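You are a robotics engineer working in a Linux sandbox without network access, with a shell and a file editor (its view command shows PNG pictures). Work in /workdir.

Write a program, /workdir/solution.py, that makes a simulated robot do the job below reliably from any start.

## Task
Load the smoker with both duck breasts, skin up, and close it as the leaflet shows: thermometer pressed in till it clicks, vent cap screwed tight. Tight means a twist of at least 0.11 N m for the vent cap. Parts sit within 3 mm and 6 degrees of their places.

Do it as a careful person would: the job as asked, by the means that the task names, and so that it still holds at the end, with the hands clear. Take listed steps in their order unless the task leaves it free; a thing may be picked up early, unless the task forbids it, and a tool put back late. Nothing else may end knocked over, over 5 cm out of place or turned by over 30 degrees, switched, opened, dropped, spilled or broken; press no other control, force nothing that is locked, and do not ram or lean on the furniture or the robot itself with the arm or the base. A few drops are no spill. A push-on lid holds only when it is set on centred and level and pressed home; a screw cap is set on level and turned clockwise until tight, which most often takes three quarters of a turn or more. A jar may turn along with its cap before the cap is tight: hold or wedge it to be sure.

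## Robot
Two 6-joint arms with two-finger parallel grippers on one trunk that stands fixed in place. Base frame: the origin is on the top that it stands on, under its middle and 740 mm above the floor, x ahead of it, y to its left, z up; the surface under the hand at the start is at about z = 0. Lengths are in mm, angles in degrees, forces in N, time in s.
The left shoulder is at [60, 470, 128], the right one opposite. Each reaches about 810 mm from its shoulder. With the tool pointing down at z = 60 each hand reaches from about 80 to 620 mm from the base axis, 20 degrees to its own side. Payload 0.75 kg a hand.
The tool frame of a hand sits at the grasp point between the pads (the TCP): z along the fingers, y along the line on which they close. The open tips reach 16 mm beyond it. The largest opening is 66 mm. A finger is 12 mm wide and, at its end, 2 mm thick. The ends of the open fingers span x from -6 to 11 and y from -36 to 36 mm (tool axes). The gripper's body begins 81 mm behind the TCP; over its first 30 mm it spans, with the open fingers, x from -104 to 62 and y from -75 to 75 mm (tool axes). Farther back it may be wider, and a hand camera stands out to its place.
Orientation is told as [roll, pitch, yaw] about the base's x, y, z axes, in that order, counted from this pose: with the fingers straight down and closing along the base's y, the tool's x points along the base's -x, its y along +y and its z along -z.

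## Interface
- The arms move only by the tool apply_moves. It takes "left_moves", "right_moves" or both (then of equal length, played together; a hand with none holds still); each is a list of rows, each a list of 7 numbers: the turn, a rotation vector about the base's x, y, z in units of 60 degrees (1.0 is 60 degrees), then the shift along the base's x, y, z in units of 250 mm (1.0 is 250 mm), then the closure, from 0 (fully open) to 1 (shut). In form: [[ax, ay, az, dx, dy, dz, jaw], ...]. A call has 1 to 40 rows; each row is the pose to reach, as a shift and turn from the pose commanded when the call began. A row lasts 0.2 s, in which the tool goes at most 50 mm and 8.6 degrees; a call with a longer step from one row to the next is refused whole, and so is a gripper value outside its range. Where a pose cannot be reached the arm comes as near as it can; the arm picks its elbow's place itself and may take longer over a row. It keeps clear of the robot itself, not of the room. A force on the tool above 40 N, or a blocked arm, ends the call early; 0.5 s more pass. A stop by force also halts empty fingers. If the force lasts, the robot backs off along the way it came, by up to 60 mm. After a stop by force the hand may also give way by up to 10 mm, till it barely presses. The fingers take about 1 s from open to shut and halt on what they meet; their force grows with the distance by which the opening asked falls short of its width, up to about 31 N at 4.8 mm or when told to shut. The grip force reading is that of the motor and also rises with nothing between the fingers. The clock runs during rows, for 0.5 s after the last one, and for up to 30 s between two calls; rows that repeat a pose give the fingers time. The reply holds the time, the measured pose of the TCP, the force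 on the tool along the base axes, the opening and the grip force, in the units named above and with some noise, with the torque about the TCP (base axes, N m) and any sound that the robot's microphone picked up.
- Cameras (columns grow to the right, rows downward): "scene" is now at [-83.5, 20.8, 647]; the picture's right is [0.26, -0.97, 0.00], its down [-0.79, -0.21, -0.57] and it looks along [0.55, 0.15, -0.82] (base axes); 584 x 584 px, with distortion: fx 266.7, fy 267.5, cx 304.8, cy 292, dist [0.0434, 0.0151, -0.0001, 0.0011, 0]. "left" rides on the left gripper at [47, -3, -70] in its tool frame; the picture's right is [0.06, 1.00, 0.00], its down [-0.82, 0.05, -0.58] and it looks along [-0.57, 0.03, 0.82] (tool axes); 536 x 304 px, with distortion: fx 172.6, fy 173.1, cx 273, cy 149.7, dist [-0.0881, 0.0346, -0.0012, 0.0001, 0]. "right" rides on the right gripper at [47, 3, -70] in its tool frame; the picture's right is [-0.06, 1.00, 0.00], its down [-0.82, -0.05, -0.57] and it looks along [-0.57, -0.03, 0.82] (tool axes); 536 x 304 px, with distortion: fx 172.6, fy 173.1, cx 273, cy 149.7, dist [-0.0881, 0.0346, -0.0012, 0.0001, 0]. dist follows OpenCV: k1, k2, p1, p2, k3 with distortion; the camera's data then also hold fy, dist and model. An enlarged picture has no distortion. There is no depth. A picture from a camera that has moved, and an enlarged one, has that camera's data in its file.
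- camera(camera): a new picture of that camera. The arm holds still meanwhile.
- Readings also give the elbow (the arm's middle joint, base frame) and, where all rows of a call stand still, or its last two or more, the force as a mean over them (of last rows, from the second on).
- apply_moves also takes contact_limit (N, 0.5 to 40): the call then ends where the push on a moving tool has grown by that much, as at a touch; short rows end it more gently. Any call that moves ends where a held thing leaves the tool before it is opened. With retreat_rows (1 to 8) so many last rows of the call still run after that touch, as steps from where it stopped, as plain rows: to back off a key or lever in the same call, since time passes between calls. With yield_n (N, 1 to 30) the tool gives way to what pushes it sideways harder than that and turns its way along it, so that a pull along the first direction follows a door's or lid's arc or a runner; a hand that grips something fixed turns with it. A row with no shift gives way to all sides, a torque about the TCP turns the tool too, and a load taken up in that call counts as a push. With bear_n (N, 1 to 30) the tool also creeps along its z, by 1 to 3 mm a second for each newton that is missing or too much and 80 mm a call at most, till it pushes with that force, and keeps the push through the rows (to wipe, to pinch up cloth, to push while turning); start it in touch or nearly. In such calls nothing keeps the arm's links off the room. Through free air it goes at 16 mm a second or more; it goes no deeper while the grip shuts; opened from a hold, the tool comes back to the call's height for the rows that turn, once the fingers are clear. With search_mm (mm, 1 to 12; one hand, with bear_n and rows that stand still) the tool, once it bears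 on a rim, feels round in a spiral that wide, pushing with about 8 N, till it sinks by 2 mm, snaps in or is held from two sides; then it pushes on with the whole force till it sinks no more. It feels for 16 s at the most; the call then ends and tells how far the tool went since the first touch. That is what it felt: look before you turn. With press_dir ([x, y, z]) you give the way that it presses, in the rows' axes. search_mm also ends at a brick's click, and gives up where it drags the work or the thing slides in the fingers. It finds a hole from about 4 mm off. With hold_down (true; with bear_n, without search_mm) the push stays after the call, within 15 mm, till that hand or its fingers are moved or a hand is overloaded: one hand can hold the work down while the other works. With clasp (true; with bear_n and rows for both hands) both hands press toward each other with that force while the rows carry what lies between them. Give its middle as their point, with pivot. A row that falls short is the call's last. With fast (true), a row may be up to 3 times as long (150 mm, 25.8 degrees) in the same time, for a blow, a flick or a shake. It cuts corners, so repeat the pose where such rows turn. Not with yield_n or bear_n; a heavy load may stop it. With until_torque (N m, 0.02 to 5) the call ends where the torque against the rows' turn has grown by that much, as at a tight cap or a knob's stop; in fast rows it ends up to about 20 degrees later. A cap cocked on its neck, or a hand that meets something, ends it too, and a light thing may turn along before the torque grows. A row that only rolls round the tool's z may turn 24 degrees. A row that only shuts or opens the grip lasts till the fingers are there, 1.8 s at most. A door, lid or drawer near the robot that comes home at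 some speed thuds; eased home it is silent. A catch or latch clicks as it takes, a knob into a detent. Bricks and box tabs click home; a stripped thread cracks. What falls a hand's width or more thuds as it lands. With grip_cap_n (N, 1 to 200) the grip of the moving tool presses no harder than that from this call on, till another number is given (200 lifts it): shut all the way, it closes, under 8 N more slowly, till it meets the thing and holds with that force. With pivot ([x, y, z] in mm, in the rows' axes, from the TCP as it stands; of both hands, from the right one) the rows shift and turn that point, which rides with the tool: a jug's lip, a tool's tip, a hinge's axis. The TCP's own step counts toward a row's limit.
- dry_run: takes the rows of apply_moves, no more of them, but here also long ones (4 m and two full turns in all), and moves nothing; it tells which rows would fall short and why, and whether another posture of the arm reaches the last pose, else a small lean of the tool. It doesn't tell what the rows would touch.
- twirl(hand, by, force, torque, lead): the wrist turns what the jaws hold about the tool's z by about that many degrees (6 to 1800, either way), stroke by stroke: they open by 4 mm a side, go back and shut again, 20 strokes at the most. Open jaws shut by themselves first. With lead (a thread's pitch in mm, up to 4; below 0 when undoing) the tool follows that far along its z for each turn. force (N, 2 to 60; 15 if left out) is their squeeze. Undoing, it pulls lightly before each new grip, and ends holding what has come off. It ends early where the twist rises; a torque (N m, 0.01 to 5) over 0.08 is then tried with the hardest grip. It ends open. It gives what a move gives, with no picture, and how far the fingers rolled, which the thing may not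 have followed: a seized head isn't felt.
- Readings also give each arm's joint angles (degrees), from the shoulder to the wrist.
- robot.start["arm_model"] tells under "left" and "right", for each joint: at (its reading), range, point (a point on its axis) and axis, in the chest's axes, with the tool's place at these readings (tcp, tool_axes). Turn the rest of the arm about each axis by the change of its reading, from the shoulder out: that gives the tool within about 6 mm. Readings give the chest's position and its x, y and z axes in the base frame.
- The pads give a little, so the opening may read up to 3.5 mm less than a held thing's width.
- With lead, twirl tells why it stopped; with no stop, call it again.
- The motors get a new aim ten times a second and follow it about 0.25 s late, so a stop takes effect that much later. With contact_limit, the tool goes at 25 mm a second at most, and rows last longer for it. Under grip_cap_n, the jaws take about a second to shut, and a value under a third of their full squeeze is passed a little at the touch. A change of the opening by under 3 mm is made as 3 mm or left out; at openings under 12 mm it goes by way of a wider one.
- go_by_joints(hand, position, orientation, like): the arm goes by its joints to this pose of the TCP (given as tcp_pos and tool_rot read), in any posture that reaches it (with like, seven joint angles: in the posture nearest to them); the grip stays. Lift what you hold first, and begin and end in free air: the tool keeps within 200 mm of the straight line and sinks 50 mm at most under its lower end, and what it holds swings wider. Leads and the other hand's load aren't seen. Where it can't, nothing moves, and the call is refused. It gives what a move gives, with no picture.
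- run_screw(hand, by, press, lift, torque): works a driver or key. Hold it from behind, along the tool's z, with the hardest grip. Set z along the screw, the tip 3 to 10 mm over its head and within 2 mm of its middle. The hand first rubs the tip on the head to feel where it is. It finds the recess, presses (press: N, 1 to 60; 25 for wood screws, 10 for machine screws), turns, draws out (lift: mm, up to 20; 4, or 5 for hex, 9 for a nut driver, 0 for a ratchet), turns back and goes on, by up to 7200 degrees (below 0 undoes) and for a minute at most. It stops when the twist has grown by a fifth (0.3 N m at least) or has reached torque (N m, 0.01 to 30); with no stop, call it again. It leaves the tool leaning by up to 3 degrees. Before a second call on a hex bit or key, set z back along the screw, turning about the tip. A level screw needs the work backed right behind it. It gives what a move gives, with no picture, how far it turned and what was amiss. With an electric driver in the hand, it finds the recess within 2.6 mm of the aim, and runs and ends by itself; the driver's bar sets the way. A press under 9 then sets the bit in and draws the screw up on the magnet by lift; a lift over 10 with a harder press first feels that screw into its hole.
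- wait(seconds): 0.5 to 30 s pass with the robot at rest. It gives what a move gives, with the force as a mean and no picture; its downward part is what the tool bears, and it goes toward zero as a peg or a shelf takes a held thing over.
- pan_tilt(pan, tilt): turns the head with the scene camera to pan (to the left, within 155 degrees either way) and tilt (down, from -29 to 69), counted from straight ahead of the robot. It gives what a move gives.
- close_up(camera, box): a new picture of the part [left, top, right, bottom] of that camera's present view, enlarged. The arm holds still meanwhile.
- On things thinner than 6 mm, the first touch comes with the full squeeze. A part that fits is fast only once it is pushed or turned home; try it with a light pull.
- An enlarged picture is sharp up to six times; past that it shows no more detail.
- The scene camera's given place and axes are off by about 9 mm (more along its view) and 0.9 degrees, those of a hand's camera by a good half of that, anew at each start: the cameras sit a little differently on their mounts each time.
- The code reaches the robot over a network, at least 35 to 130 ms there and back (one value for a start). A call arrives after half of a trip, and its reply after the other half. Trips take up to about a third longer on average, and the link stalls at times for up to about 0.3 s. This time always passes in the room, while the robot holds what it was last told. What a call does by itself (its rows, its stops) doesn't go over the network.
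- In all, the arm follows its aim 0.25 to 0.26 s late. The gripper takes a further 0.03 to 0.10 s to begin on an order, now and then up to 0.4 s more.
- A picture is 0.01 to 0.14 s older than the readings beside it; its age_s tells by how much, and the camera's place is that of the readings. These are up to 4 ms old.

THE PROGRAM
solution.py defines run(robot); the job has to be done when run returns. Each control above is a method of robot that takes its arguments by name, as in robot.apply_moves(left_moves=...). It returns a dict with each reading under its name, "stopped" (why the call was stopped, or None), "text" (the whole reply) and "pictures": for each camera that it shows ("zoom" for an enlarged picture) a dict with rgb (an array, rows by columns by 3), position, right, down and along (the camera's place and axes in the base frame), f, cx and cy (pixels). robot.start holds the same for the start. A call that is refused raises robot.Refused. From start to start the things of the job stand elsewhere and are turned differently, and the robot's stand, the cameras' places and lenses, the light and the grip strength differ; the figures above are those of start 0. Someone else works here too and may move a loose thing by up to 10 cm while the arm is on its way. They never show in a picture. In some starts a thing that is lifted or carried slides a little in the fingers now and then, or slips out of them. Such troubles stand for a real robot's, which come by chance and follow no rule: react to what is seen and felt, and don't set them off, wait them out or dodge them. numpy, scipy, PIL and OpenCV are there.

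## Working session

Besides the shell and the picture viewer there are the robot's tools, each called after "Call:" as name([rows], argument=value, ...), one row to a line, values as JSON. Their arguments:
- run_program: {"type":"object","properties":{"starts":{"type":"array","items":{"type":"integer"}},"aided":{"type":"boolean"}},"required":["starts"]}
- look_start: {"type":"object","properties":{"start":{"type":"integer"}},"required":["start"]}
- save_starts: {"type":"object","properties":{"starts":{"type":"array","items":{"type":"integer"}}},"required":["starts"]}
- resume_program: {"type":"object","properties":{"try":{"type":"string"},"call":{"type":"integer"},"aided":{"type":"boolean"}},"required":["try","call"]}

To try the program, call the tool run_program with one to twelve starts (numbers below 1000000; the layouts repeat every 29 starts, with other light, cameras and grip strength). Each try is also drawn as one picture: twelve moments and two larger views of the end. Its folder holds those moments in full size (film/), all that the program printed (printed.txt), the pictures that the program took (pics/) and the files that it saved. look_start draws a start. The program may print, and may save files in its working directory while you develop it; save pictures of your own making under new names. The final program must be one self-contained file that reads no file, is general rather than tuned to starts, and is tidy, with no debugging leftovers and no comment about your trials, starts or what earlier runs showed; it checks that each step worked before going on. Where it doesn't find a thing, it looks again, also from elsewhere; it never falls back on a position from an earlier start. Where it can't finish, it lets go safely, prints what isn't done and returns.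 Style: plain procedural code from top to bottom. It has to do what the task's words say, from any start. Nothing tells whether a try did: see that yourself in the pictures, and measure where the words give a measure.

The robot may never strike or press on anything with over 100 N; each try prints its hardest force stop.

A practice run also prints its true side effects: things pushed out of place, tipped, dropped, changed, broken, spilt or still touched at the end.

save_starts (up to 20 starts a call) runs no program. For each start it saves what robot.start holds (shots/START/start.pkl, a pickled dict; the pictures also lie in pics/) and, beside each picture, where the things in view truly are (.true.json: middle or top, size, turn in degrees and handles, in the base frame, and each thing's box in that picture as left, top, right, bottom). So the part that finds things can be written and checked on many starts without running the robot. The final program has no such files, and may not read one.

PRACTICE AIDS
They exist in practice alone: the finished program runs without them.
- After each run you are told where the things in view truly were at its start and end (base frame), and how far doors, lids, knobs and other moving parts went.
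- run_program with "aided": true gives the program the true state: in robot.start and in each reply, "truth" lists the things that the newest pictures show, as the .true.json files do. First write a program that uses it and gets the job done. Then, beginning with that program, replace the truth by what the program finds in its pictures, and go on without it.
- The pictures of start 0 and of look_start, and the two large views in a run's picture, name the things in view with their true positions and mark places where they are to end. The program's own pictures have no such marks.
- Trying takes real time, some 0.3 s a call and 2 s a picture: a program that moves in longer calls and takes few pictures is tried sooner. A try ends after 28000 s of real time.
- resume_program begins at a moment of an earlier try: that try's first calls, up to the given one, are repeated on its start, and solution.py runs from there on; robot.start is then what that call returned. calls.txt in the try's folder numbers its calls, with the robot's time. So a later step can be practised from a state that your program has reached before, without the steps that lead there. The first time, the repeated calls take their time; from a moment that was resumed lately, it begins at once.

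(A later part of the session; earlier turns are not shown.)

```bash
cd /workdir/dev; cat src/50_move.py src/60_plan.py
```

```text
# ---------------------------------------------------------------- moving
# A joint rests short of its command by its sag and, against its last motion, by its friction.

STIFFNESS = np.array([60.0, 165.0, 420.0, 40.0, 115.0, 10.0])
SAG = np.array([0, -1.08, -0.42, -0.5, -0.25, 0])
FRICTION = np.array([0.2, 0.56, 0.48, 0.2, 0.28, 0.22])
SMALLEST_STEP = np.array([0.05, 0.06, 0.06, 0.1, 0.1, 0.1])


def anchor(hand, T):
    """Go to a pose nearby by the joints, after which the commanded pose is known exactly."""
    R = T @ DOWN
    angles = np.degrees([np.arctan2(R[2, 1], R[2, 2]), np.arcsin(-R[2, 0]), np.arctan2(R[1, 0], R[0, 0])])
    note_reply(state['robot'].go_by_joints(hand=hand, position=T[:3, 3].tolist(), orientation=angles.tolist(),
                                           like=state['reply'][hand + '_joint angles']))
    state['drive'][hand].update(command=joints(hand, T), sense=np.zeros(6), bias=np.zeros(6))


def note_reply(reply):
    state['reply'] = reply
    state['heard'] += [sound for sound in ('click', 'snap', 'crack') if sound in reply['text'].partition('heard:')[2].partition('\n')[0]]
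    for hand in HANDS:
        note_joints(hand, joints(hand, read_pose(reply, hand)))


def levers(hand, q, point=(0, 0, 0)):
    """How a point of the tool moves with each joint, in m per radian."""
    points = [carry(links(hand, q + change)[2], np.array(point, float)) for change in np.eye(7, 6, -1) * 0.1]
    return (np.array(points[1:]) - points[0]) / 1000 / np.radians(0.1)


def give(hand, q, force, point=(0, 0, 0)):
    """By how much the command has to lead the joints for the tool to push with this force."""
    return np.degrees(levers(hand, q, point) @ force / STIFFNESS)


def lag(hand, q, sense):
    elbow, wrist, tool = links(hand, q)
    outward = np.array([np.cos(np.radians(q[0])), np.sin(np.radians(q[0])), 0]) / 300
    e, w, t = ((T[:3, 3] - SHOULDER[hand]) @ outward for T in (elbow, wrist, tool))
    weight = np.cross(tool[:3, 2], [0, 0, -1])
    loads = np.array([0, 0.425 * e + 0.4 * w + 0.225 * t, 0.67 * w + 0.375 * t - 1.04 * e, weight @ wrist[:3, 2], weight @ wrist[:3, 1], 0])
    drive = state['drive'][hand]
    rest = SAG * loads + sense * (FRICTION + [0, 0.48, 0, 0, 0, 0] * abs(loads)) * drive['rub'] + drive['bias']
    return rest + (give(hand, q, [0, 0, drive['weight']]) if drive['weight'] else 0)


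def send(hand, aims, step=40.0, **options):
    """Command these joint angles in turn, in rows of at most so many mm. Tells whether all rows were played.

    A stretched arm goes slowly, since its motors' torques read as large forces.
    """
    drive, rows = state['drive'][hand], []
    for a, b in zip([drive['command']] + aims, aims):
        pace = max((min(a[2], b[2]) - ELBOW_BEND) ** 2 / 450, 0.8)
        for count in itertools.count(int(abs(b - a)[1:3].max() / pace) + 1):
            between = [a + (b - a) * i / count for i in range(count + 1)]
            tools = [links(hand, q)[2] for q in between]
            if all((np.array(apart(A, B)) <= [step, 8.2]).all() for A, B in zip(tools, tools[1:])):
                break
        rows += between[1:]
    while rows:
        origin, moves = links(hand, drive['command'])[2], []
        while rows and len(moves) < 40 and apart(origin, links(hand, rows[0])[2])[1] < 160:
            drive['command'] = rows.pop(0)
            T = links(hand, drive['command'])[2]
            moves.append(np.r_[untwist(T @ inv(origin))[3:] / 60, (T - origin)[:3, 3] / 250, drive['jaw']].tolist())
        note_reply(state['robot'].apply_moves(**{hand + '_moves': moves}, **options))
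        if state['reply']['stopped']:
            drive.update(command=state['q'][hand].copy(), sense=np.zeros(6), bias=np.zeros(6))
            drive['emptied'] |= 'left the tool' in state['reply']['stopped']
            return False
        if 'out of reach' in state['reply']['text']:
            drive['command'] = state['q'][hand] + lag(hand, state['q'][hand], drive['sense'])
            return False
    return True


def reading_for(hand, T):
    """The joint readings at which the tool is truly at T."""
    q = joints(hand, shift(*-state['errors'][SLOT[hand]][17:]) @ T)
    return q - joint_errors(hand, q, state['errors'])


def move(hand, path, step=40.0, free=True, **options):
    """Take the tool through these true poses. In free air the joints' lag is learnt on the way."""
    drive, begun = state['drive'][hand], state['q'][hand]
    aims, last, aim, sense = [], begun, drive['command'], drive['sense']
    drive['bias'] *= np.exp(-abs(reading_for(hand, path[-1]) - begun).max() / 60)
    for T in path:
        q = reading_for(hand, T)
        going = abs(q - last) > SMALLEST_STEP
        turning = going & (np.sign(q - last) != sense)
        sense = np.where(going, np.sign(q - last), sense)
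        lead = lag(hand, q, sense)
        if len(path) > 1 and not aims and turning.any():
            aims.append(np.where(turning, last + lead, aim))
        aim, last = np.where(going, q + lead, aim), np.where(going, q, last)
        aims.append(aim)
    drive['sense'] = sense
    done = send(hand, aims, step, **options)
    if done and free:
        miss = np.clip(last - state['q'][hand], -0.5, 0.5) * (last != begun)
        drive['bias'] = np.clip(drive['bias'] + 0.35 * miss, -0.8, 0.8)
        drive['rub'] = np.clip(drive['rub'] + 0.06 * miss * sense / FRICTION, 0.7, 1.4)
    return done


def straight(A, B, spacing=12.0):
    """Poses along the straight way from A to B."""
    change = untwist(inv(A) @ B)
    count = int(max(norm(change[:3]) / spacing, norm(change[3:]) / 6)) + 1
    return [A @ twist(change * i / count) for i in range(1, count + 1)]


def glide(hand, T, **options):
    return move(hand, straight(where(hand), T), **options)


def align(hand, T, near, level=0.8, point=(0, 0, 0)):
    """Bring a point of the tool (tool frame) to its place at the pose T, sparing the coarse wrist joints."""
    point = np.array(point, float)
    for _ in range(7):
        now = where(hand)
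        miss = carry(T, point) - carry(now, point)
        turned = apart(now, T)[1] > level
        if not turned and norm(miss * [1, 1, 0.5]) < near:
            return True
        q = joints(hand, now)
        q[:3] += np.degrees(np.linalg.solve(levers(hand, q, point)[:3].T, miss / 1000))
        if not glide(hand, T if turned or norm(miss) > 5 else links(hand, q)[2]):
            return False
    return norm((carry(T, point) - carry(where(hand), point)) * [1, 1, 0.5]) < 2 * near


def set_jaw(hand, width, **options):
    drive = state['drive'][hand]
    drive['jaw'] = float(np.clip(1 - width / 66, 0, 1))
    send(hand, [drive['command']] * 2, **options)
    return state['reply'][hand + '_width']


# ---------------------------------------------------------------- planning

BULK = {**SOLIDS, 'rack': [block(3, 22, 46, 56), block(101.5, 65.5, 0, 25.5)]}
# Per kind: the height of the fingertips on the part, its width there and the squeeze.
GRIPS = {'cup': (7.5, 56, 20), 'puck': (11.2, 46.8, 20), 'tray': (6, 17.8, 200), 'rack': (36, 11.4, 200), 'duck': (5, 53, 6),
         'lid': (14, 37, 200), 'cap': (4, 31.6, 20), 'thermometer': (37, 44, 200)}
GRIPS_FROM_BELOW = {'cup': (10, 56, 20), 'cap': (11, 31.6, 20), 'thermometer': (24, 4.9, 200)}
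WEIGHTS = {'cup': 0.8, 'puck': 0.2, 'tray': 4, 'rack': 2, 'duck': 2, 'lid': 4, 'cap': 0.3, 'thermometer': 0.5}
SEATS = {'cup': ('pan', 0, 4), 'puck': ('pan', 0, 9.2), 'tray': ('pan', 0, 30.4), 'rack': ('pan', 0, 33.8), 'duck': ('pan', 50, 62),
         'lid': ('pan', 0, 87.5), 'cap': ('lid', VENT, 15.5), 'thermometer': ('lid', GROMMET, -15.5)}


def gripper_cloud(width):
    """Points on the gripper, each with the room that it needs."""
    points = []
    for solid in GRIPPER:
        ends = corners(solid)
        points += [line(a, b, int(norm(a - b) / 14) + 1)[:, :3] for a, b in itertools.combinations(ends, 2) if (a != b).sum() == 1] + [ends]
    for finger in fingers(width):
        points += [line(finger[i], finger[j], 7)[:, :3] for i, j in ((2, 4), (3, 5), (4, 6), (5, 7), (0, 8), (1, 9), (6, 10))] + [finger]
    points = np.vstack(points)
    return np.c_[points, np.interp(points[:, 2], [-80, -30, 8], [7, 3, 0])]


def clearance(hand, cloud, poses, ignored=(), extra=()):
    """The room that a cloud of points on a hand has to spare at each of these poses."""
    points = np.vstack([carry(T, cloud[:, :3]) for T in poses])
    least = np.minimum(points[:, 2], distance(ROBOT_PARTS, points))
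    things = [(BULK[kind_of(name)], where(name)) for name in state['poses'] if name not in ignored]
    for other in HANDS:
        if other != hand and load_of(other):
            jaws = [block(12, 6, -60, 16, y=side * (state['reply'][other + '_width'] / 2 + 6)) for side in (1, -1)]
            things.append((GRIPPER + jaws, where(other)))
    for solids, T in [*things, *state['fixtures'].values(), *extra]:
        least = np.minimum(least, distance(solids, carry(inv(T), points)))
    return (least.reshape(len(poses), -1) - cloud[:, 3]).min(1)


def strain(hand, T, weight=0.0, reserve=3):
    """A cost for the arm's posture at T under a load; endless where it can't be taken with this much in reserve."""
    span = norm(wrist_of(hand, T))
    if not 170 < span < 600 - 2 * reserve:
        return np.inf
    q = joints(hand, T) - state['errors'][SLOT[hand][:6]]
    spare = np.minimum(q - [-143, -103, 12, -123, 9, -169], [143, 70, 175, 123, 125, 169] - q)
    stretch = max(span - 560 + 6 * weight, 0) / (18 - 2 * weight)
    return np.inf if spare.min() < reserve else (np.maximum(18 - spare, 0) ** 2).sum() / 100 + stretch ** 2 + abs(q[5]) / 200


def grasp_pose(kind, azimuth, lean, roll=0.0, from_below=False):
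    """The tool's pose in the part's frame. The rack's round handle goes deep between the pads."""
    T = turn(z=azimuth) @ turn(x=roll) @ turn(y=lean) @ DOWN @ shift(0 if kind == 'cap' else -2, 0, -1 if kind == 'rack' else -10)
    tips = -GRIPS_FROM_BELOW[kind][0] if from_below else GRIPS[kind][0]
    height = tips + 15.3 if kind == 'rack' else tips - carry(T, FINGER[:2])[:, 2].min()
    return turn(x=180 * from_below) @ shift(z=height) @ T


def grasps(kind, from_below=False):
    """The ways to take a part, each with a cost."""
    azimuths = (-90, 90) if kind in ('duck', 'rack') else range(0, 360, 15)
    rolls = (0, -10, 10, -20, 20, -30, 30) if kind == 'rack' else (0,)
    return [(grasp_pose(kind, azimuth, lean, roll, from_below), (np.hypot(lean, roll) / 18) ** 2)
            for azimuth in azimuths for lean in range(-48, 49, 8) for roll in rolls]


def grip_of(name, grasp):
    """The width of a part in a grasp, the squeeze, and how far the jaws open to take it and to leave it."""
    _, width, squeeze = (GRIPS_FROM_BELOW if grasp[2, 2] > 0 and name in GRIPS_FROM_BELOW else GRIPS)[kind_of(name)]
    if kind_of(name) == 'duck':
        return width, squeeze, 66 if holder(name) or off_pan(where(name)[:3, 3]) > 0 else 61, 57.5
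    return width, squeeze, min(width + 24, 66), width + 10


def seats(name):
    """The poses, in the frame of the part that carries it, at which a part counts as being in its place."""
    kind = kind_of(name)
    _, x, z = SEATS[kind]
    sides = [x]
    if kind == 'duck':
        taken = [(inv(where('pan')) @ where(other))[0, 3] for other in state['fitted'] if kind_of(other) == 'duck' and other != name]
        sides = [side for side in (x, -x) if all(side * other < 0 for other in taken)]
    return [shift(side, 0, z) @ turn(z=yaw) for side in sides for yaw in range(0, 360, 15 if kind in ROUND else 180)]


def off_pan(points):
    """How far the nearest of some points is from the pan, as seen from above."""
    return distance([block(120, 82.5, -1e4, 1e4)], carry(inv(where('pan')), np.atleast_2d(points))).min()


def hover_height(name, T):
    """How far a part has to be lifted from the pose T to pass over the pan."""
    top, least = {'cap': (112, 30), 'thermometer': (112, 50)}.get(name, (94, 30))
    points = np.vstack([carry(T, EDGES[kind_of(name)][::4, :3]), T[:3, 3]])
    lowest = points[:, 2].min()
    return max(top + 8 - lowest, 20) if off_pan(points) < 3 and lowest < top + 50 else least


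def blame(hand, T):
    """A cost for a pose of a hand that is like one at which it has failed."""
    return sum(6 for other, pose in state['failures'] if other == hand and (np.array(apart(pose, T)) < [25, 20]).all())


def best_way(name, source, hands, choices, targets):
    """The cheapest free way (cost, hand, grasp, target's number) to put a part at one of the targets.

    The part is taken at the pose source; without one it is in the hand already.
    """
    ways, known, held, weight = [], {}, source is None, WEIGHTS[kind_of(name)]
    lift, hovers = 0 if held else hover_height(name, source), [hover_height(name, target) for target, _ in targets]
    for hand, (grasp, effort) in itertools.product(hands, choices):
        if not held:
            T = source @ grasp
            effort += max(strain(hand, pose, weight) for pose in (T, shift(z=lift) @ T, T @ shift(z=-45)))
            effort += (tilt_of(T @ DOWN) / 30) ** 2 + blame(hand, T)
        for number, (target, extra) in enumerate(targets if effort < np.inf else ()):
            key = hand, (np.round(target @ grasp, 1) + 0.0).tobytes()
            if key not in known:
                known[key] = max(strain(hand, shift(z=z) @ target @ grasp, weight, 0 if held else 3) for z in (0, hovers[number]))
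                known[key] += blame(hand, target @ grasp)
            if known[key] + extra < np.inf:
                ways.append((effort + known[key] + extra, hand, grasp, number))
    wide, narrow = (gripper_cloud(width) for width in grip_of(name, choices[0][0])[2:])
    for cost, hand, grasp, number in sorted(ways, key=lambda way: way[0]):
        checks = [(narrow, [shift(z=z) @ targets[number][0] @ grasp for z in (0, 15, 30, 50)], [])]
        if not held:
            T = source @ grasp
            checks.append((wide, [T @ shift(z=-z) for z in (0, 20, 45)] + [shift(z=30) @ T], [(BULK[kind_of(name)], source)]))
        for cloud, poses, extra in checks:
            key = (np.round(poses[0], 1) + 0.0).tobytes(), len(extra)
            if key not in known:
                known[key] = clearance(hand, cloud, poses, [name], extra).min()
            if known[key] < (-2 if held else -0.5) - 0.6 * min(state['setbacks'], 5):
                break
        else:
            return cost, hand, grasp, number
    return np.inf, None, None, None


def seat_targets(name):
    """The part's seats in the base frame. The lid's cost what its cap and its thermometer will."""
    targets = []
    for seat in seats(name):
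        T, cost = where(SEATS[kind_of(name)][0]) @ seat, 0
        if name == 'lid':
            cost = min(strain(hand, T @ shift(VENT, 0, 30) @ turn(z=azimuth) @ DOWN) for hand in HANDS for azimuth in range(0, 360, 90))
            cost += carry(T, np.array([VENT, 0, 0]))[0] / 200
        targets.append((T, cost))
    return targets


def resting_places(name, inverted):
    """Free places on the table, those between the hands first: for each, the poses in which a part can lie there."""
    kind = kind_of(name)
    lying = shift(z=21.8) @ turn(y=61) @ shift(z=-44.4) if kind == 'thermometer' else np.eye(4)
    lying = shift(z=EDGES[kind][:, 2].max()) @ turn(x=180) if inverted else lying
    yaws = (0,) if kind in ('cup', 'puck', 'cap') else range(0, 360 if kind in ('lid', 'thermometer') else 180, 30)
    body = carry(lying, EDGES[kind][::5, :3])
    body[:, :2] += unit(body[:, :2]) * (abs(EDGES[kind][:, 6]).max() + 10)
    for x, y in sorted(itertools.product(range(110, 500, 30), range(-420, 421, 30)), key=lambda place: 0.6 * place[0] + abs(place[1])):
        poses = []
        for T in (shift(x, y) @ turn(z=yaw) for yaw in yaws):
            points = carry(T, body)
            cells = tuple(np.clip((points[:, :2] - GRID[0, 0]) / CELL, 0, np.array(GRID.shape[:2]) - 1).astype(int).T)
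            bare = state['bare'][cells].mean() > 0.95
            if bare or (kind in ('lid', 'tray', 'rack') and state['seen'][cells].all()):
                if clearance(holder(name), np.c_[points[:, :2], np.full((len(points), 2), [14.1, 0])], [np.eye(4)], [name]) > 14:
                    poses.append(shift(z=0 if bare else BOARD) @ T @ lying)
        if poses:
            yield poses


def meeting_places():
    """Poses in the air at which a hand offers a part's top to the other."""
    for x, z in ((260, 260), (300, 310), (220, 220)):
        yield [shift(x, 0, z) @ turn(z=azimuth) @ turn(y=tilt) for azimuth in (-90, 90) for tilt in (80, 95)]


def plan(name, aside=False, taker=None):
    """The next leg of a part's way: (hand, grasp, goal, pose). The goal is its 'seat', the 'table' or the other 'hand'."""
    kind, targets, held = kind_of(name), seat_targets(name), holder(name) and not taker
    inverted = kind in GRIPS_FROM_BELOW and (state['poses'][name][2, 2] > 0 if held else tilt_of(where(name)) > 125)
    meeting = inverted and not aside
    source, hands = (None, [holder(name)]) if held else (where(name), [taker] if taker else HANDS)
    choices = [(inv(state['poses'][name]), 0)] if held else grasps(kind, inverted)
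    cost, hand, grasp, number = (np.inf,) * 4 if inverted or aside else best_way(name, source, hands, choices, targets)
    best = cost, (hand, grasp, 'seat', seats(name)[number]) if cost < np.inf else None
    for count, poses in enumerate(meeting_places() if meeting else resting_places(name, inverted)):
        if best[0] < 12 + 4 * count or count > 40:
            break
        stops = []
        for T in poses:
            takers = [HANDS[int(T[1, 2] < 0)]] if meeting else HANDS
            onward = min(best_way(name, T, takers, grasps(kind), targets)[0], 50 if aside or meeting else np.inf)
            stops += [(shift(z=drop) @ T @ turn(z=spin), onward + 6 + drop) for spin in range(0, 360, 15 if kind in ROUND else 360)
                      for drop in (0, 6)[:1 + bool(held and aside)] if onward < np.inf]
        cost, hand, grasp, number = best_way(name, source, hands, choices, stops)
        if cost < best[0]:
            best = cost, (hand, grasp, 'hand' if meeting else 'table', stops[number][0])
    return best[1]


def within_reach(hand, T, span=596.0):
    """T, drawn toward the shoulder as far as the arm needs it."""
    wrist = wrist_of(hand, T)
    radius = norm(wrist[:2])
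    allowed = np.clip(radius, 120, np.sqrt(span ** 2 - wrist[2] ** 2))
    return shift(*wrist[:2] * (allowed / radius - 1)) @ T


def draw_in(hand):
    """Bend a stretched arm with its shoulder and elbow working the same way: against each other they read as too large a force."""
    T = where(hand)
    q = joints(hand, T)
    bend = 60 - q[2]
    for change in ([0, -0.6 * bend - 12, -1, 0, 0, 0], [0, 3, bend, 0, 0, 0]):
        wrists = [wrist_of(hand, links(hand, q + share * np.array(change))[2]) for share in (0.5, 1)]
        if not move(hand, [shift(*wrist - wrist_of(hand, T)) @ T for wrist in wrists]):
            return False
        q = q + change
    return True


def travel(hand, goal):
    """Take the tool, with what it holds, to a pose in free air by a way that touches nothing."""
    goal, held, span = within_reach(hand, goal), load_of(hand), norm(wrist_of(hand, where(hand)))
    if span > max(590 - 6 * state['drive'][hand]['weight'], norm(wrist_of(hand, goal)) + 10) and held and not draw_in(hand):
        return False
    start = where(hand)
    cloud = gripper_cloud(state['reply'][hand + '_width'])[::2]
    for name in held:
        points = carry(inv(start) @ where(name), EDGES[kind_of(name)][::3, :3])
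        cloud = np.vstack([cloud, np.c_[points, np.zeros(len(points))]])
    at_ends, routes = clearance(hand, cloud, [start, goal], held), []
    for height, bow in itertools.product((0, 130, 160, 190, 230, 290), (0, 0.5, 1)):
        A, B = (within_reach(hand, shift(z=max(height - T[2, 3], 0)) @ T, max(norm(wrist_of(hand, T)), 565)) for T in (start, goal))
        qa, qb = joints(hand, A), joints(hand, B)
        count = int(max(apart(A, B)[0] / 32, abs(qb - qa).max() / 6)) + 2
        route = straight(start, A, 25) if apart(start, A)[0] > 1 else []
        for s in np.arange(1, count + 1) / count:
            s = s - np.sin(2 * np.pi * s) / 16
            T = links(hand, qa + (qb - qa) * s)[2]
            T[:3, 3] = (A + (B - A) * s)[:3, 3]
            T[0, 3] += bow * np.sin(np.pi * s) * (320 - T[0, 3])
            route.append(within_reach(hand, T, max(norm(wrist_of(hand, A)), norm(wrist_of(hand, B)), 565)))
        route += straight(B, goal, 25) if apart(B, goal)[0] > 1 else []
        needed = [min(15, *(at_ends - 2 + [0.15 * apart(T, end)[0] for end in (start, goal)])) for T in route]
        routes.append((np.maximum(needed - clearance(hand, cloud, route, held), 0).sum(), route))
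        if routes[-1][0] == 0:
            break
    return move(hand, min(routes, key=lambda entry: entry[0])[1], step=48)


def park(hand):
    """Send an empty hand to its waiting place."""
    if not load_of(hand) and apart(where(hand), WAITING[hand])[0] > 50:
        travel(hand, WAITING[hand])
        anchor(hand, WAITING[hand])


def make_room(hand):
    park(HANDS[hand == 'left'])
```

```bash
cd /workdir/dev; cat src/65_search.py src/70_act.py
```

```text
# ---------------------------------------------------------------- searching

SEARCH_ORDER = ('lid', 'tray', 'rack', 'duck1', 'duck2', 'cup', 'cap', 'puck', 'thermometer')
PAN_SLACK = [10, 10, 0.3, 0.15, 0.15, 3]
LEAST_WORTH = {'cup': 0.42, 'puck': 0.25, 'cap': 0.3, 'thermometer': 0.22}


def level_at(name, point):
    """The height at which a part would rest at a point."""
    carrier, _, z = SEATS[kind_of(name)]
    return BOARD / 2 if off_pan(point) > 0 else z if carrier == 'pan' else 98


def adopt(name, camera, worth, T):
    """Believe a match if it is good enough."""
    if worth < LEAST_WORTH.get(name, 0.4):
        return False
    if name == 'puck' and T[2, 2] < 0:
        T = T @ shift(*2 * middle_of(name)) @ turn(x=180)
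    set_part(name, T, FALLEN_SLACK if name in state['fallen'] else slack(kind_of(name)) + [8, 8, 0, 0, 0, 0])
    look(camera, name)
    return True


def best_match(matches):
    return max(matches, key=lambda match: match[0])


def seat_match(name, pictures, camera):
    """The worth and the pose of the best match for a part in its seat."""
    loose = name == 'thermometer'
    starts = [(0, where(SEATS[kind_of(name)][0]) @ seat @ shift(z=10 * loose)) for seat in seats(name)[:4]]
    worth, T = best_pose(name, pictures, camera, starts, np.array([2, 2, 2 + 5 * loose, 2, 2, 2]))
    return worth + 0.03, T


def find_pan(pictures, camera):
    """Find the pan, with all that is in it, in pictures from one place."""
    top = 'lid' if 'lid' in state['fitted'] else 'pan'
    former = where('pan') if 'pan' in state['poses'] else None
    near = () if former is None else (former[:3, 3], 280)
    worth, T = detect(top, pictures, camera, ['leaflet'], SEATS['lid'][2] * (top == 'lid'), *near)
    if worth < 0.3:
        return False
    yaw = 0 if former is None else yaw_of(former)
    set_part('pan', shift(*T[:2, 3]) @ turn(z=yaw + (yaw_of(T) - yaw + 90) % 180 - 90), PAN_SLACK)
    if look(camera, 'pan')[0]:
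        return True
    if former is None:
        del state['poses']['pan'], state['parent']['pan']
    else:
        set_part('pan', former, PAN_SLACK)
    return False


def locate_pan(pictures):
    """Make sure where the pan stands: from the head, or else from a hand high over the table."""
    if 'pan' in state['poses'] and look('scene', 'pan')[0] or find_pan(pictures, 'scene'):
        return True
    for y in (150, -50):
        hand = vantage('pan', np.array([340, y, 0]), 280)
        found = hand and find_pan([snap(hand)], hand)
        if hand:
            park(hand)
        if found:
            return True
    return False


def take_stock(suspect=None):
    """Look over the whole table for the pan, for the suspect part and for those that aren't where they were."""
    for hand in HANDS:
        park(hand)
    pictures = survey()
    if not locate_pan(pictures):
        return False
    if 'leaflet' not in state['fixtures']:
        map_table(pictures)
    loose = [name for name in SEARCH_ORDER if name not in state['fitted'] and not holder(name)]
    lost = [name for name in loose if name == suspect or name not in state['poses'] or look('scene', name)[0] is False]
    last = {name: (where(name), centre(name)) for name in lost if name in state['poses']}
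    for name in last:
        del state['poses'][name], state['parent'][name]
    for name in lost:
        matches = [detect(name, pictures, 'scene', [*state['poses'], 'leaflet'])]
        if name == suspect and name in last:
            matches += [best_pose(name, pictures, 'scene', [(0, last[name][0])], slack(kind_of(name))), seat_match(name, pictures, 'scene')]
            if name in state['fallen'] or best_match(matches)[0] < 0.58:
                state['fallen'].add(name)
                middle = where('pan')[:3, 3]
                matches.append(hunt(name, pictures, 'scene', last[name][1], 150, state['before']))
                matches.append(detect(name, pictures, 'scene', ['duck1', 'duck2'], level_at(name, middle), middle, 200))
        if not adopt(name, 'scene', *best_match(matches)) and name in last:
            set_part(name, last[name][0], slack(kind_of(name)))
    if 'holder' not in state['fixtures'] and 'thermometer' in state['poses']:
        worth, T = detect('holder', pictures, 'scene', [*state['poses'], 'leaflet'], BOARD)
        state['fixtures']['holder'] = SOLIDS['holder'], shift(*(T if worth > 0.5 else where('thermometer'))[:2, 3], BOARD)
    return True


def vantage(name, point, height):
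    """Take the best placed hand to where its camera sees a point at a slant. Gives that hand."""
    marks, options = point + BALL * [20, 20, 4], []
    screens = [(SOLIDS[kind_of(other)], inv(where(other))) for other in state['poses'] if other != name]
    for hand, azimuth, lean in itertools.product(HANDS, range(0, 360, 20), (0, -15, 15, -30, 30)):
        T = shift(*point) @ turn(z=azimuth) @ turn(y=lean) @ DOWN @ shift(0.63 * height, 0, -height)
        cost = strain(hand, T) + norm(point - SHOULDER[hand]) / 150 + (lean / 15) ** 2
        if cost < np.inf and not load_of(hand):
            eye = (T @ state['mount'][hand])[:3, 3]
            unseen = sum(hidden(solids, carry(view, eye), carry(view, marks)).mean() for solids, view in screens)
            options.append((cost + 20 * unseen, hand, T))
    for _, hand, T in sorted(options, key=lambda option: option[0]):
        if clearance(hand, gripper_cloud(66), [T]) > 15:
            make_room(hand)
            arrived = travel(hand, T)
            set_jaw(hand, 66)
            return hand if arrived else None
    return None


def inspect(name, point, height=90):
    """Look for a part round a point with a hand's camera, and learn how it lies."""
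    kind, hand = kind_of(name), vantage(name, point, height)
    if hand is None:
        return False
    if name in state['fallen'] and name in state['poses'] and kind not in ROUND and look(hand, name)[0]:
        return True
    for margin in (1.2 * height, 30):
        pictures, radius = [snap_around(hand, point[None], size_of(kind) + margin)], size_of(kind) + margin + 10
        matches = [detect(name, pictures, hand, ['duck1', 'duck2'] * (kind == 'duck'), level_at(name, point), point, radius)]
        if name in state['fallen'] and kind in ROUND:
            matches.append(hunt(name, pictures, hand, point, min(margin, 70)))
        worth, T = best_match(matches)
        if T is None:
            return False
        point = carry(T, middle_of(kind))
    return adopt(name, hand, worth, T)


def locate(name):
    """Make sure where a loose part lies, and if it is lost look for it all round the pan."""
    if name in state['poses']:
        plain = kind_of(name) not in ROUND and name not in state['fallen'] and state['setbacks'] < 2
        if plain and look('scene', name)[0] or inspect(name, centre(name), 90 if kind_of(name) in ROUND else 150):
            return True
        del state['poses'][name], state['parent'][name]
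    pan = where('pan')[:3, 3]
    for x, y in ((100, 190), (100, -190), (0, 0), (-150, 200), (-150, -200), (0, 420), (0, -420)):
        point = pan + [x, y, 10]
        if inspect(name, point + [0, 0, level_at(name, point)], 170):
            return kind_of(name) not in ROUND or inspect(name, centre(name))
    return False


def calibrate_arm(hand):
    """Learn an arm's errors from views of the pan."""
    middle = where('pan')[:3, 3]
    bearing = np.degrees(np.arctan2(*(middle - SHOULDER[hand])[1::-1]))
    for swing, height in ((0, 200), (60 * np.sign(bearing), 170)):
        if not (travel(hand, shift(*middle[:2], height) @ turn(z=bearing - swing) @ shift(x=-30) @ DOWN) and look(hand, 'pan')[0]):
            return False
    return True


# ---------------------------------------------------------------- taking and putting

# Per kind: the heights over its seat of the last pause and of the release.
LOWERING = {'cup': (9, -0.5), 'puck': (14, -0.5), 'tray': (5, 1), 'rack': (5, 1), 'duck': (7, 2),
            'lid': (11, -0.5), 'cap': (12, -0.5), 'thermometer': (36, 20)}
# Per kind: how far it may seem to be off its seat, sideways, upward and by angle.
LIMITS = {'cup': (3.5, 3, 5), 'puck': (4, 5, 7), 'tray': (2.2, 2.8, 4), 'rack': (2.2, 2.8, 4), 'duck': (2.2, 4, 3.8),
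          'lid': (3, 2.2, 3), 'cap': (2.5, 3, 5), 'thermometer': (2.5, 23.5, 10)}
UNGUIDED = ('tray', 'rack', 'duck')


def calibrate_fingers(hand):
    """Find the hand camera's place from the fingers' edges."""
    views = []
    for width in (26, 66):
        edges = finger_edges(set_jaw(hand, width))
        views += [(snap(hand, box), edges) for box in (None, (170, 90, 375, 207))]
    state['mount'][hand] = inv(read_pose(state['reply'], hand)) @ camera_pose(views[-1][0])
    return measure_fingers(hand, views)


def holds(name):
    hand = holder(name)
    if hand is None or state['drive'][hand]['emptied']:
        return False
    width = grip_of(name, state['poses'][name])[0]
    return max(width - 6, 1.2) < state['reply'][hand + '_width'] < width + 3


def close_in(name, hand, grasp):
    """Bring the open fingers round a part under the hand's camera. Fails if the part isn't there any more."""
    make_room(hand)
    if not travel(hand, where(name) @ grasp @ shift(z=-70)):
        return False
    set_jaw(hand, grip_of(name, grasp)[2])
    if not (look(hand, name)[0] or holder(name) and look('scene', name)[0]):
        return False
    for _ in range(3):
        align(hand, where(name) @ grasp @ shift(z=-32), 1.5, 1.5)
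        loosen(name, [1, 1, 0.3, 0.3, 0.3, 1])
        if look(hand, name)[0] is False:
            return False
        miss = apart(where(hand), where(name) @ grasp @ shift(z=-32))[0]
        if miss < 2.5:
            break
    if miss > 5 or not glide(hand, where(name) @ grasp, step=12, free=False):
        return False
    look(hand, name)
    goal = where(name) @ grasp
    if apart(where(hand), goal)[0] > 1.5:
        align(hand, shift(z=where(hand)[2, 3] - goal[2, 3]) @ goal, 1.2, 2.5)
    return apart(where(hand), goal)[0] < 6


def back_off(hand, length):
    glide(hand, within_reach(hand, where(hand) @ shift(z=-length)), step=14)


def take(name, hand, grasp):
    """Grip a part and lift it, or take it over from the other hand."""
    giver, lift, near = holder(name), hover_height(name, where(name)), close_in(name, hand, grasp)
    width, squeeze, opening, _ = grip_of(name, grasp)
    if not near or not max(width - 6, 1.2) < set_jaw(hand, 0, grip_cap_n=squeeze) < width + 3:
        state['failures'].append((hand, where(name) @ grasp))
        set_jaw(hand, opening, grip_cap_n=200)
        back_off(hand, 50)
        return False
    state['drive'][hand]['emptied'] = False
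    state['fallen'].discard(name)
    set_part(name, where(name), [1.2, 1.2, 1.0, 2, 2.5, 2], hand)
    expect_load(hand, WEIGHTS[kind_of(name)])
    if giver:
        set_jaw(giver, state['reply'][giver + '_width'] + 24, grip_cap_n=200)
        back_off(giver, 60)
        park(giver)
    else:
        rise(hand, lift)
    if holds(name):
        look(hand, name)
    return holds(name)


def offset(name, target):
    """How far a part is from its target: sideways, upward and by angle."""
    T = inv(target) @ where(name)
    return norm(T[:2, 3]), T[2, 3], tilt_of(T) if kind_of(name) in ROUND else apart(target, where(name))[1]


def misfit(name):
    """The offset of a part from its nearest seat."""
    targets = [where(SEATS[kind_of(name)][0]) @ seat for seat in seats(name)]
    return offset(name, min(targets, key=lambda target: sum(apart(target, where(name)))))


def rise(hand, height):
    glide(hand, within_reach(hand, shift(z=height) @ where(hand)), step=14)


def let_go(name, carrier=None):
    hand, opening = holder(name), grip_of(name, state['poses'][name])[3]
    set_part(name, where(name), [2, 2, 2, 2, 2, 1.5], carrier)
    set_jaw(hand, opening, grip_cap_n=200)
    rise(hand, max(hover_height(name, where(name)), 40))


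def set_down(name, T):
    """Lay a held part on the table."""
    hand = holder(name)
    for lift in (35, 10, LOWERING[kind_of(name)][1] if kind_of(name) in UNGUIDED else 0):
        goal = shift(z=lift) @ T @ inv(state['poses'][name])
        if not ((travel(hand, goal) if lift > 20 else glide(hand, goal, step=8, free=lift > 5)) and holds(name)):
            return False
        if lift > 5:
            loosen(name, [0.6, 0.1, 0.6, 0.2, 1.2, 0.4])
            look(hand, name)
            look('scene', name)
    let_go(name)
    set_part(name, shift(*where(name)[:2, 3], T[2, 3]) @ shift(*-T[:3, 3]) @ T, slack(kind_of(name)))
    return True


def hand_over(name, T):
    """Offer a held part at a pose in the air, and take it there with the other hand."""
    giver = holder(name)
    make_room(giver)
    if not (travel(giver, T @ inv(state['poses'][name])) and holds(name)):
        return False
    look(giver, name)
    look('scene', name)
    leg = plan(name, taker=HANDS[giver == 'left'])
    return leg is not None and take(name, *leg[:2])


def watch(name, carrier):
    """Look at a held part and at its carrier. Tells whether both are about where they were expected."""
    loosen(name, [0.6, 0.1, 0.6, 0.2, 1.2, 0.4])
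    answers = list(zip(look(holder(name), carrier, name), look('scene', carrier, name)))
    return all(any(pair) for pair in answers)


def steer(name, carrier, seat, lift, near):
    """Bring a held part to this height over its seat, which is given in the carrier's frame."""
    hand = holder(name)
    for _ in range(5):
        goal = shift(z=lift) @ where(carrier) @ seat @ inv(state['poses'][name])
        align(hand, goal, near * 0.7, 1.5 if kind_of(name) in ROUND else 0.8, state['poses'][name][:3, 3])
        if not (holds(name) and watch(name, carrier)):
            return False
        side, up, angle = offset(name, where(carrier) @ seat)
        if side < near and abs(up - lift) < 2 * near and angle < 2:
            break
    return side < 2 * near


def put(name, seat):
    """Lower a held part on to its seat."""
    hand, carrier, (pause, release) = holder(name), SEATS[kind_of(name)][0], LOWERING[kind_of(name)]

    def goal(lift):
        return shift(z=lift) @ where(carrier) @ seat @ inv(state['poses'][name])

    hover = hover_height(name, where(carrier) @ seat)
    make_room(hand)
    if not (travel(hand, goal(hover)) and holds(name) and watch(name, carrier) and steer(name, carrier, seat, hover, 1.6)):
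        return False
    for _ in range(4):
        if not (glide(hand, goal(pause), step=12) and steer(name, carrier, seat, pause, 0.9)):
            return False
        if kind_of(name) in UNGUIDED:
            return steer(name, carrier, seat, release, 0.9)
        for sway in (0, 1.5, 2.5):
            bottom = goal(release - sway)
            round_about = [shift(sway * np.cos(a), sway * np.sin(a)) @ bottom for a in np.arange(14) * np.pi / 6 if sway]
            move(hand, straight(where(hand), bottom) + round_about + [bottom] * bool(sway), step=6, free=False)
            if not (holds(name) and watch(name, carrier)):
                return False
            side, up, _ = offset(name, where(carrier) @ seat)
            if (np.array([side, up]) < LIMITS[name][:2]).all():
                return True
            if side > 3.5:
                break
    return False


def in_place(name, excess=0.0):
    """Look at a part from the head, and tell whether it is within its limits; None if it is out of sight."""
    kind = kind_of(name)
    carrier, _, z = SEATS[kind]
    seen = look('scene', carrier, name)[1]
    if kind in UNGUIDED and abs(misfit(name)[1]) < 4.5 and tilt_of(where(name)) < 6:
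        assume_level(name, carrier, z)
        loosen(name, [1.5, 1.5, 0, 0, 0, 1])
        look('scene', carrier, name)
    within = (np.array(misfit(name)) < np.array(LIMITS[kind]) + excess).all() and misfit(name)[1] > -6
    return seen if within else False


def seated(name, hand):
    """Look at a part that was put in, first with this hand's camera, and tell whether it sits in its place."""
    set_jaw(hand, 66)
    near = look(hand, SEATS[kind_of(name)][0], name)[1]
    park(hand)
    far = in_place(name)
    return bool(far or near and (np.array(misfit(name)) < LIMITS[kind_of(name)]).all())
```

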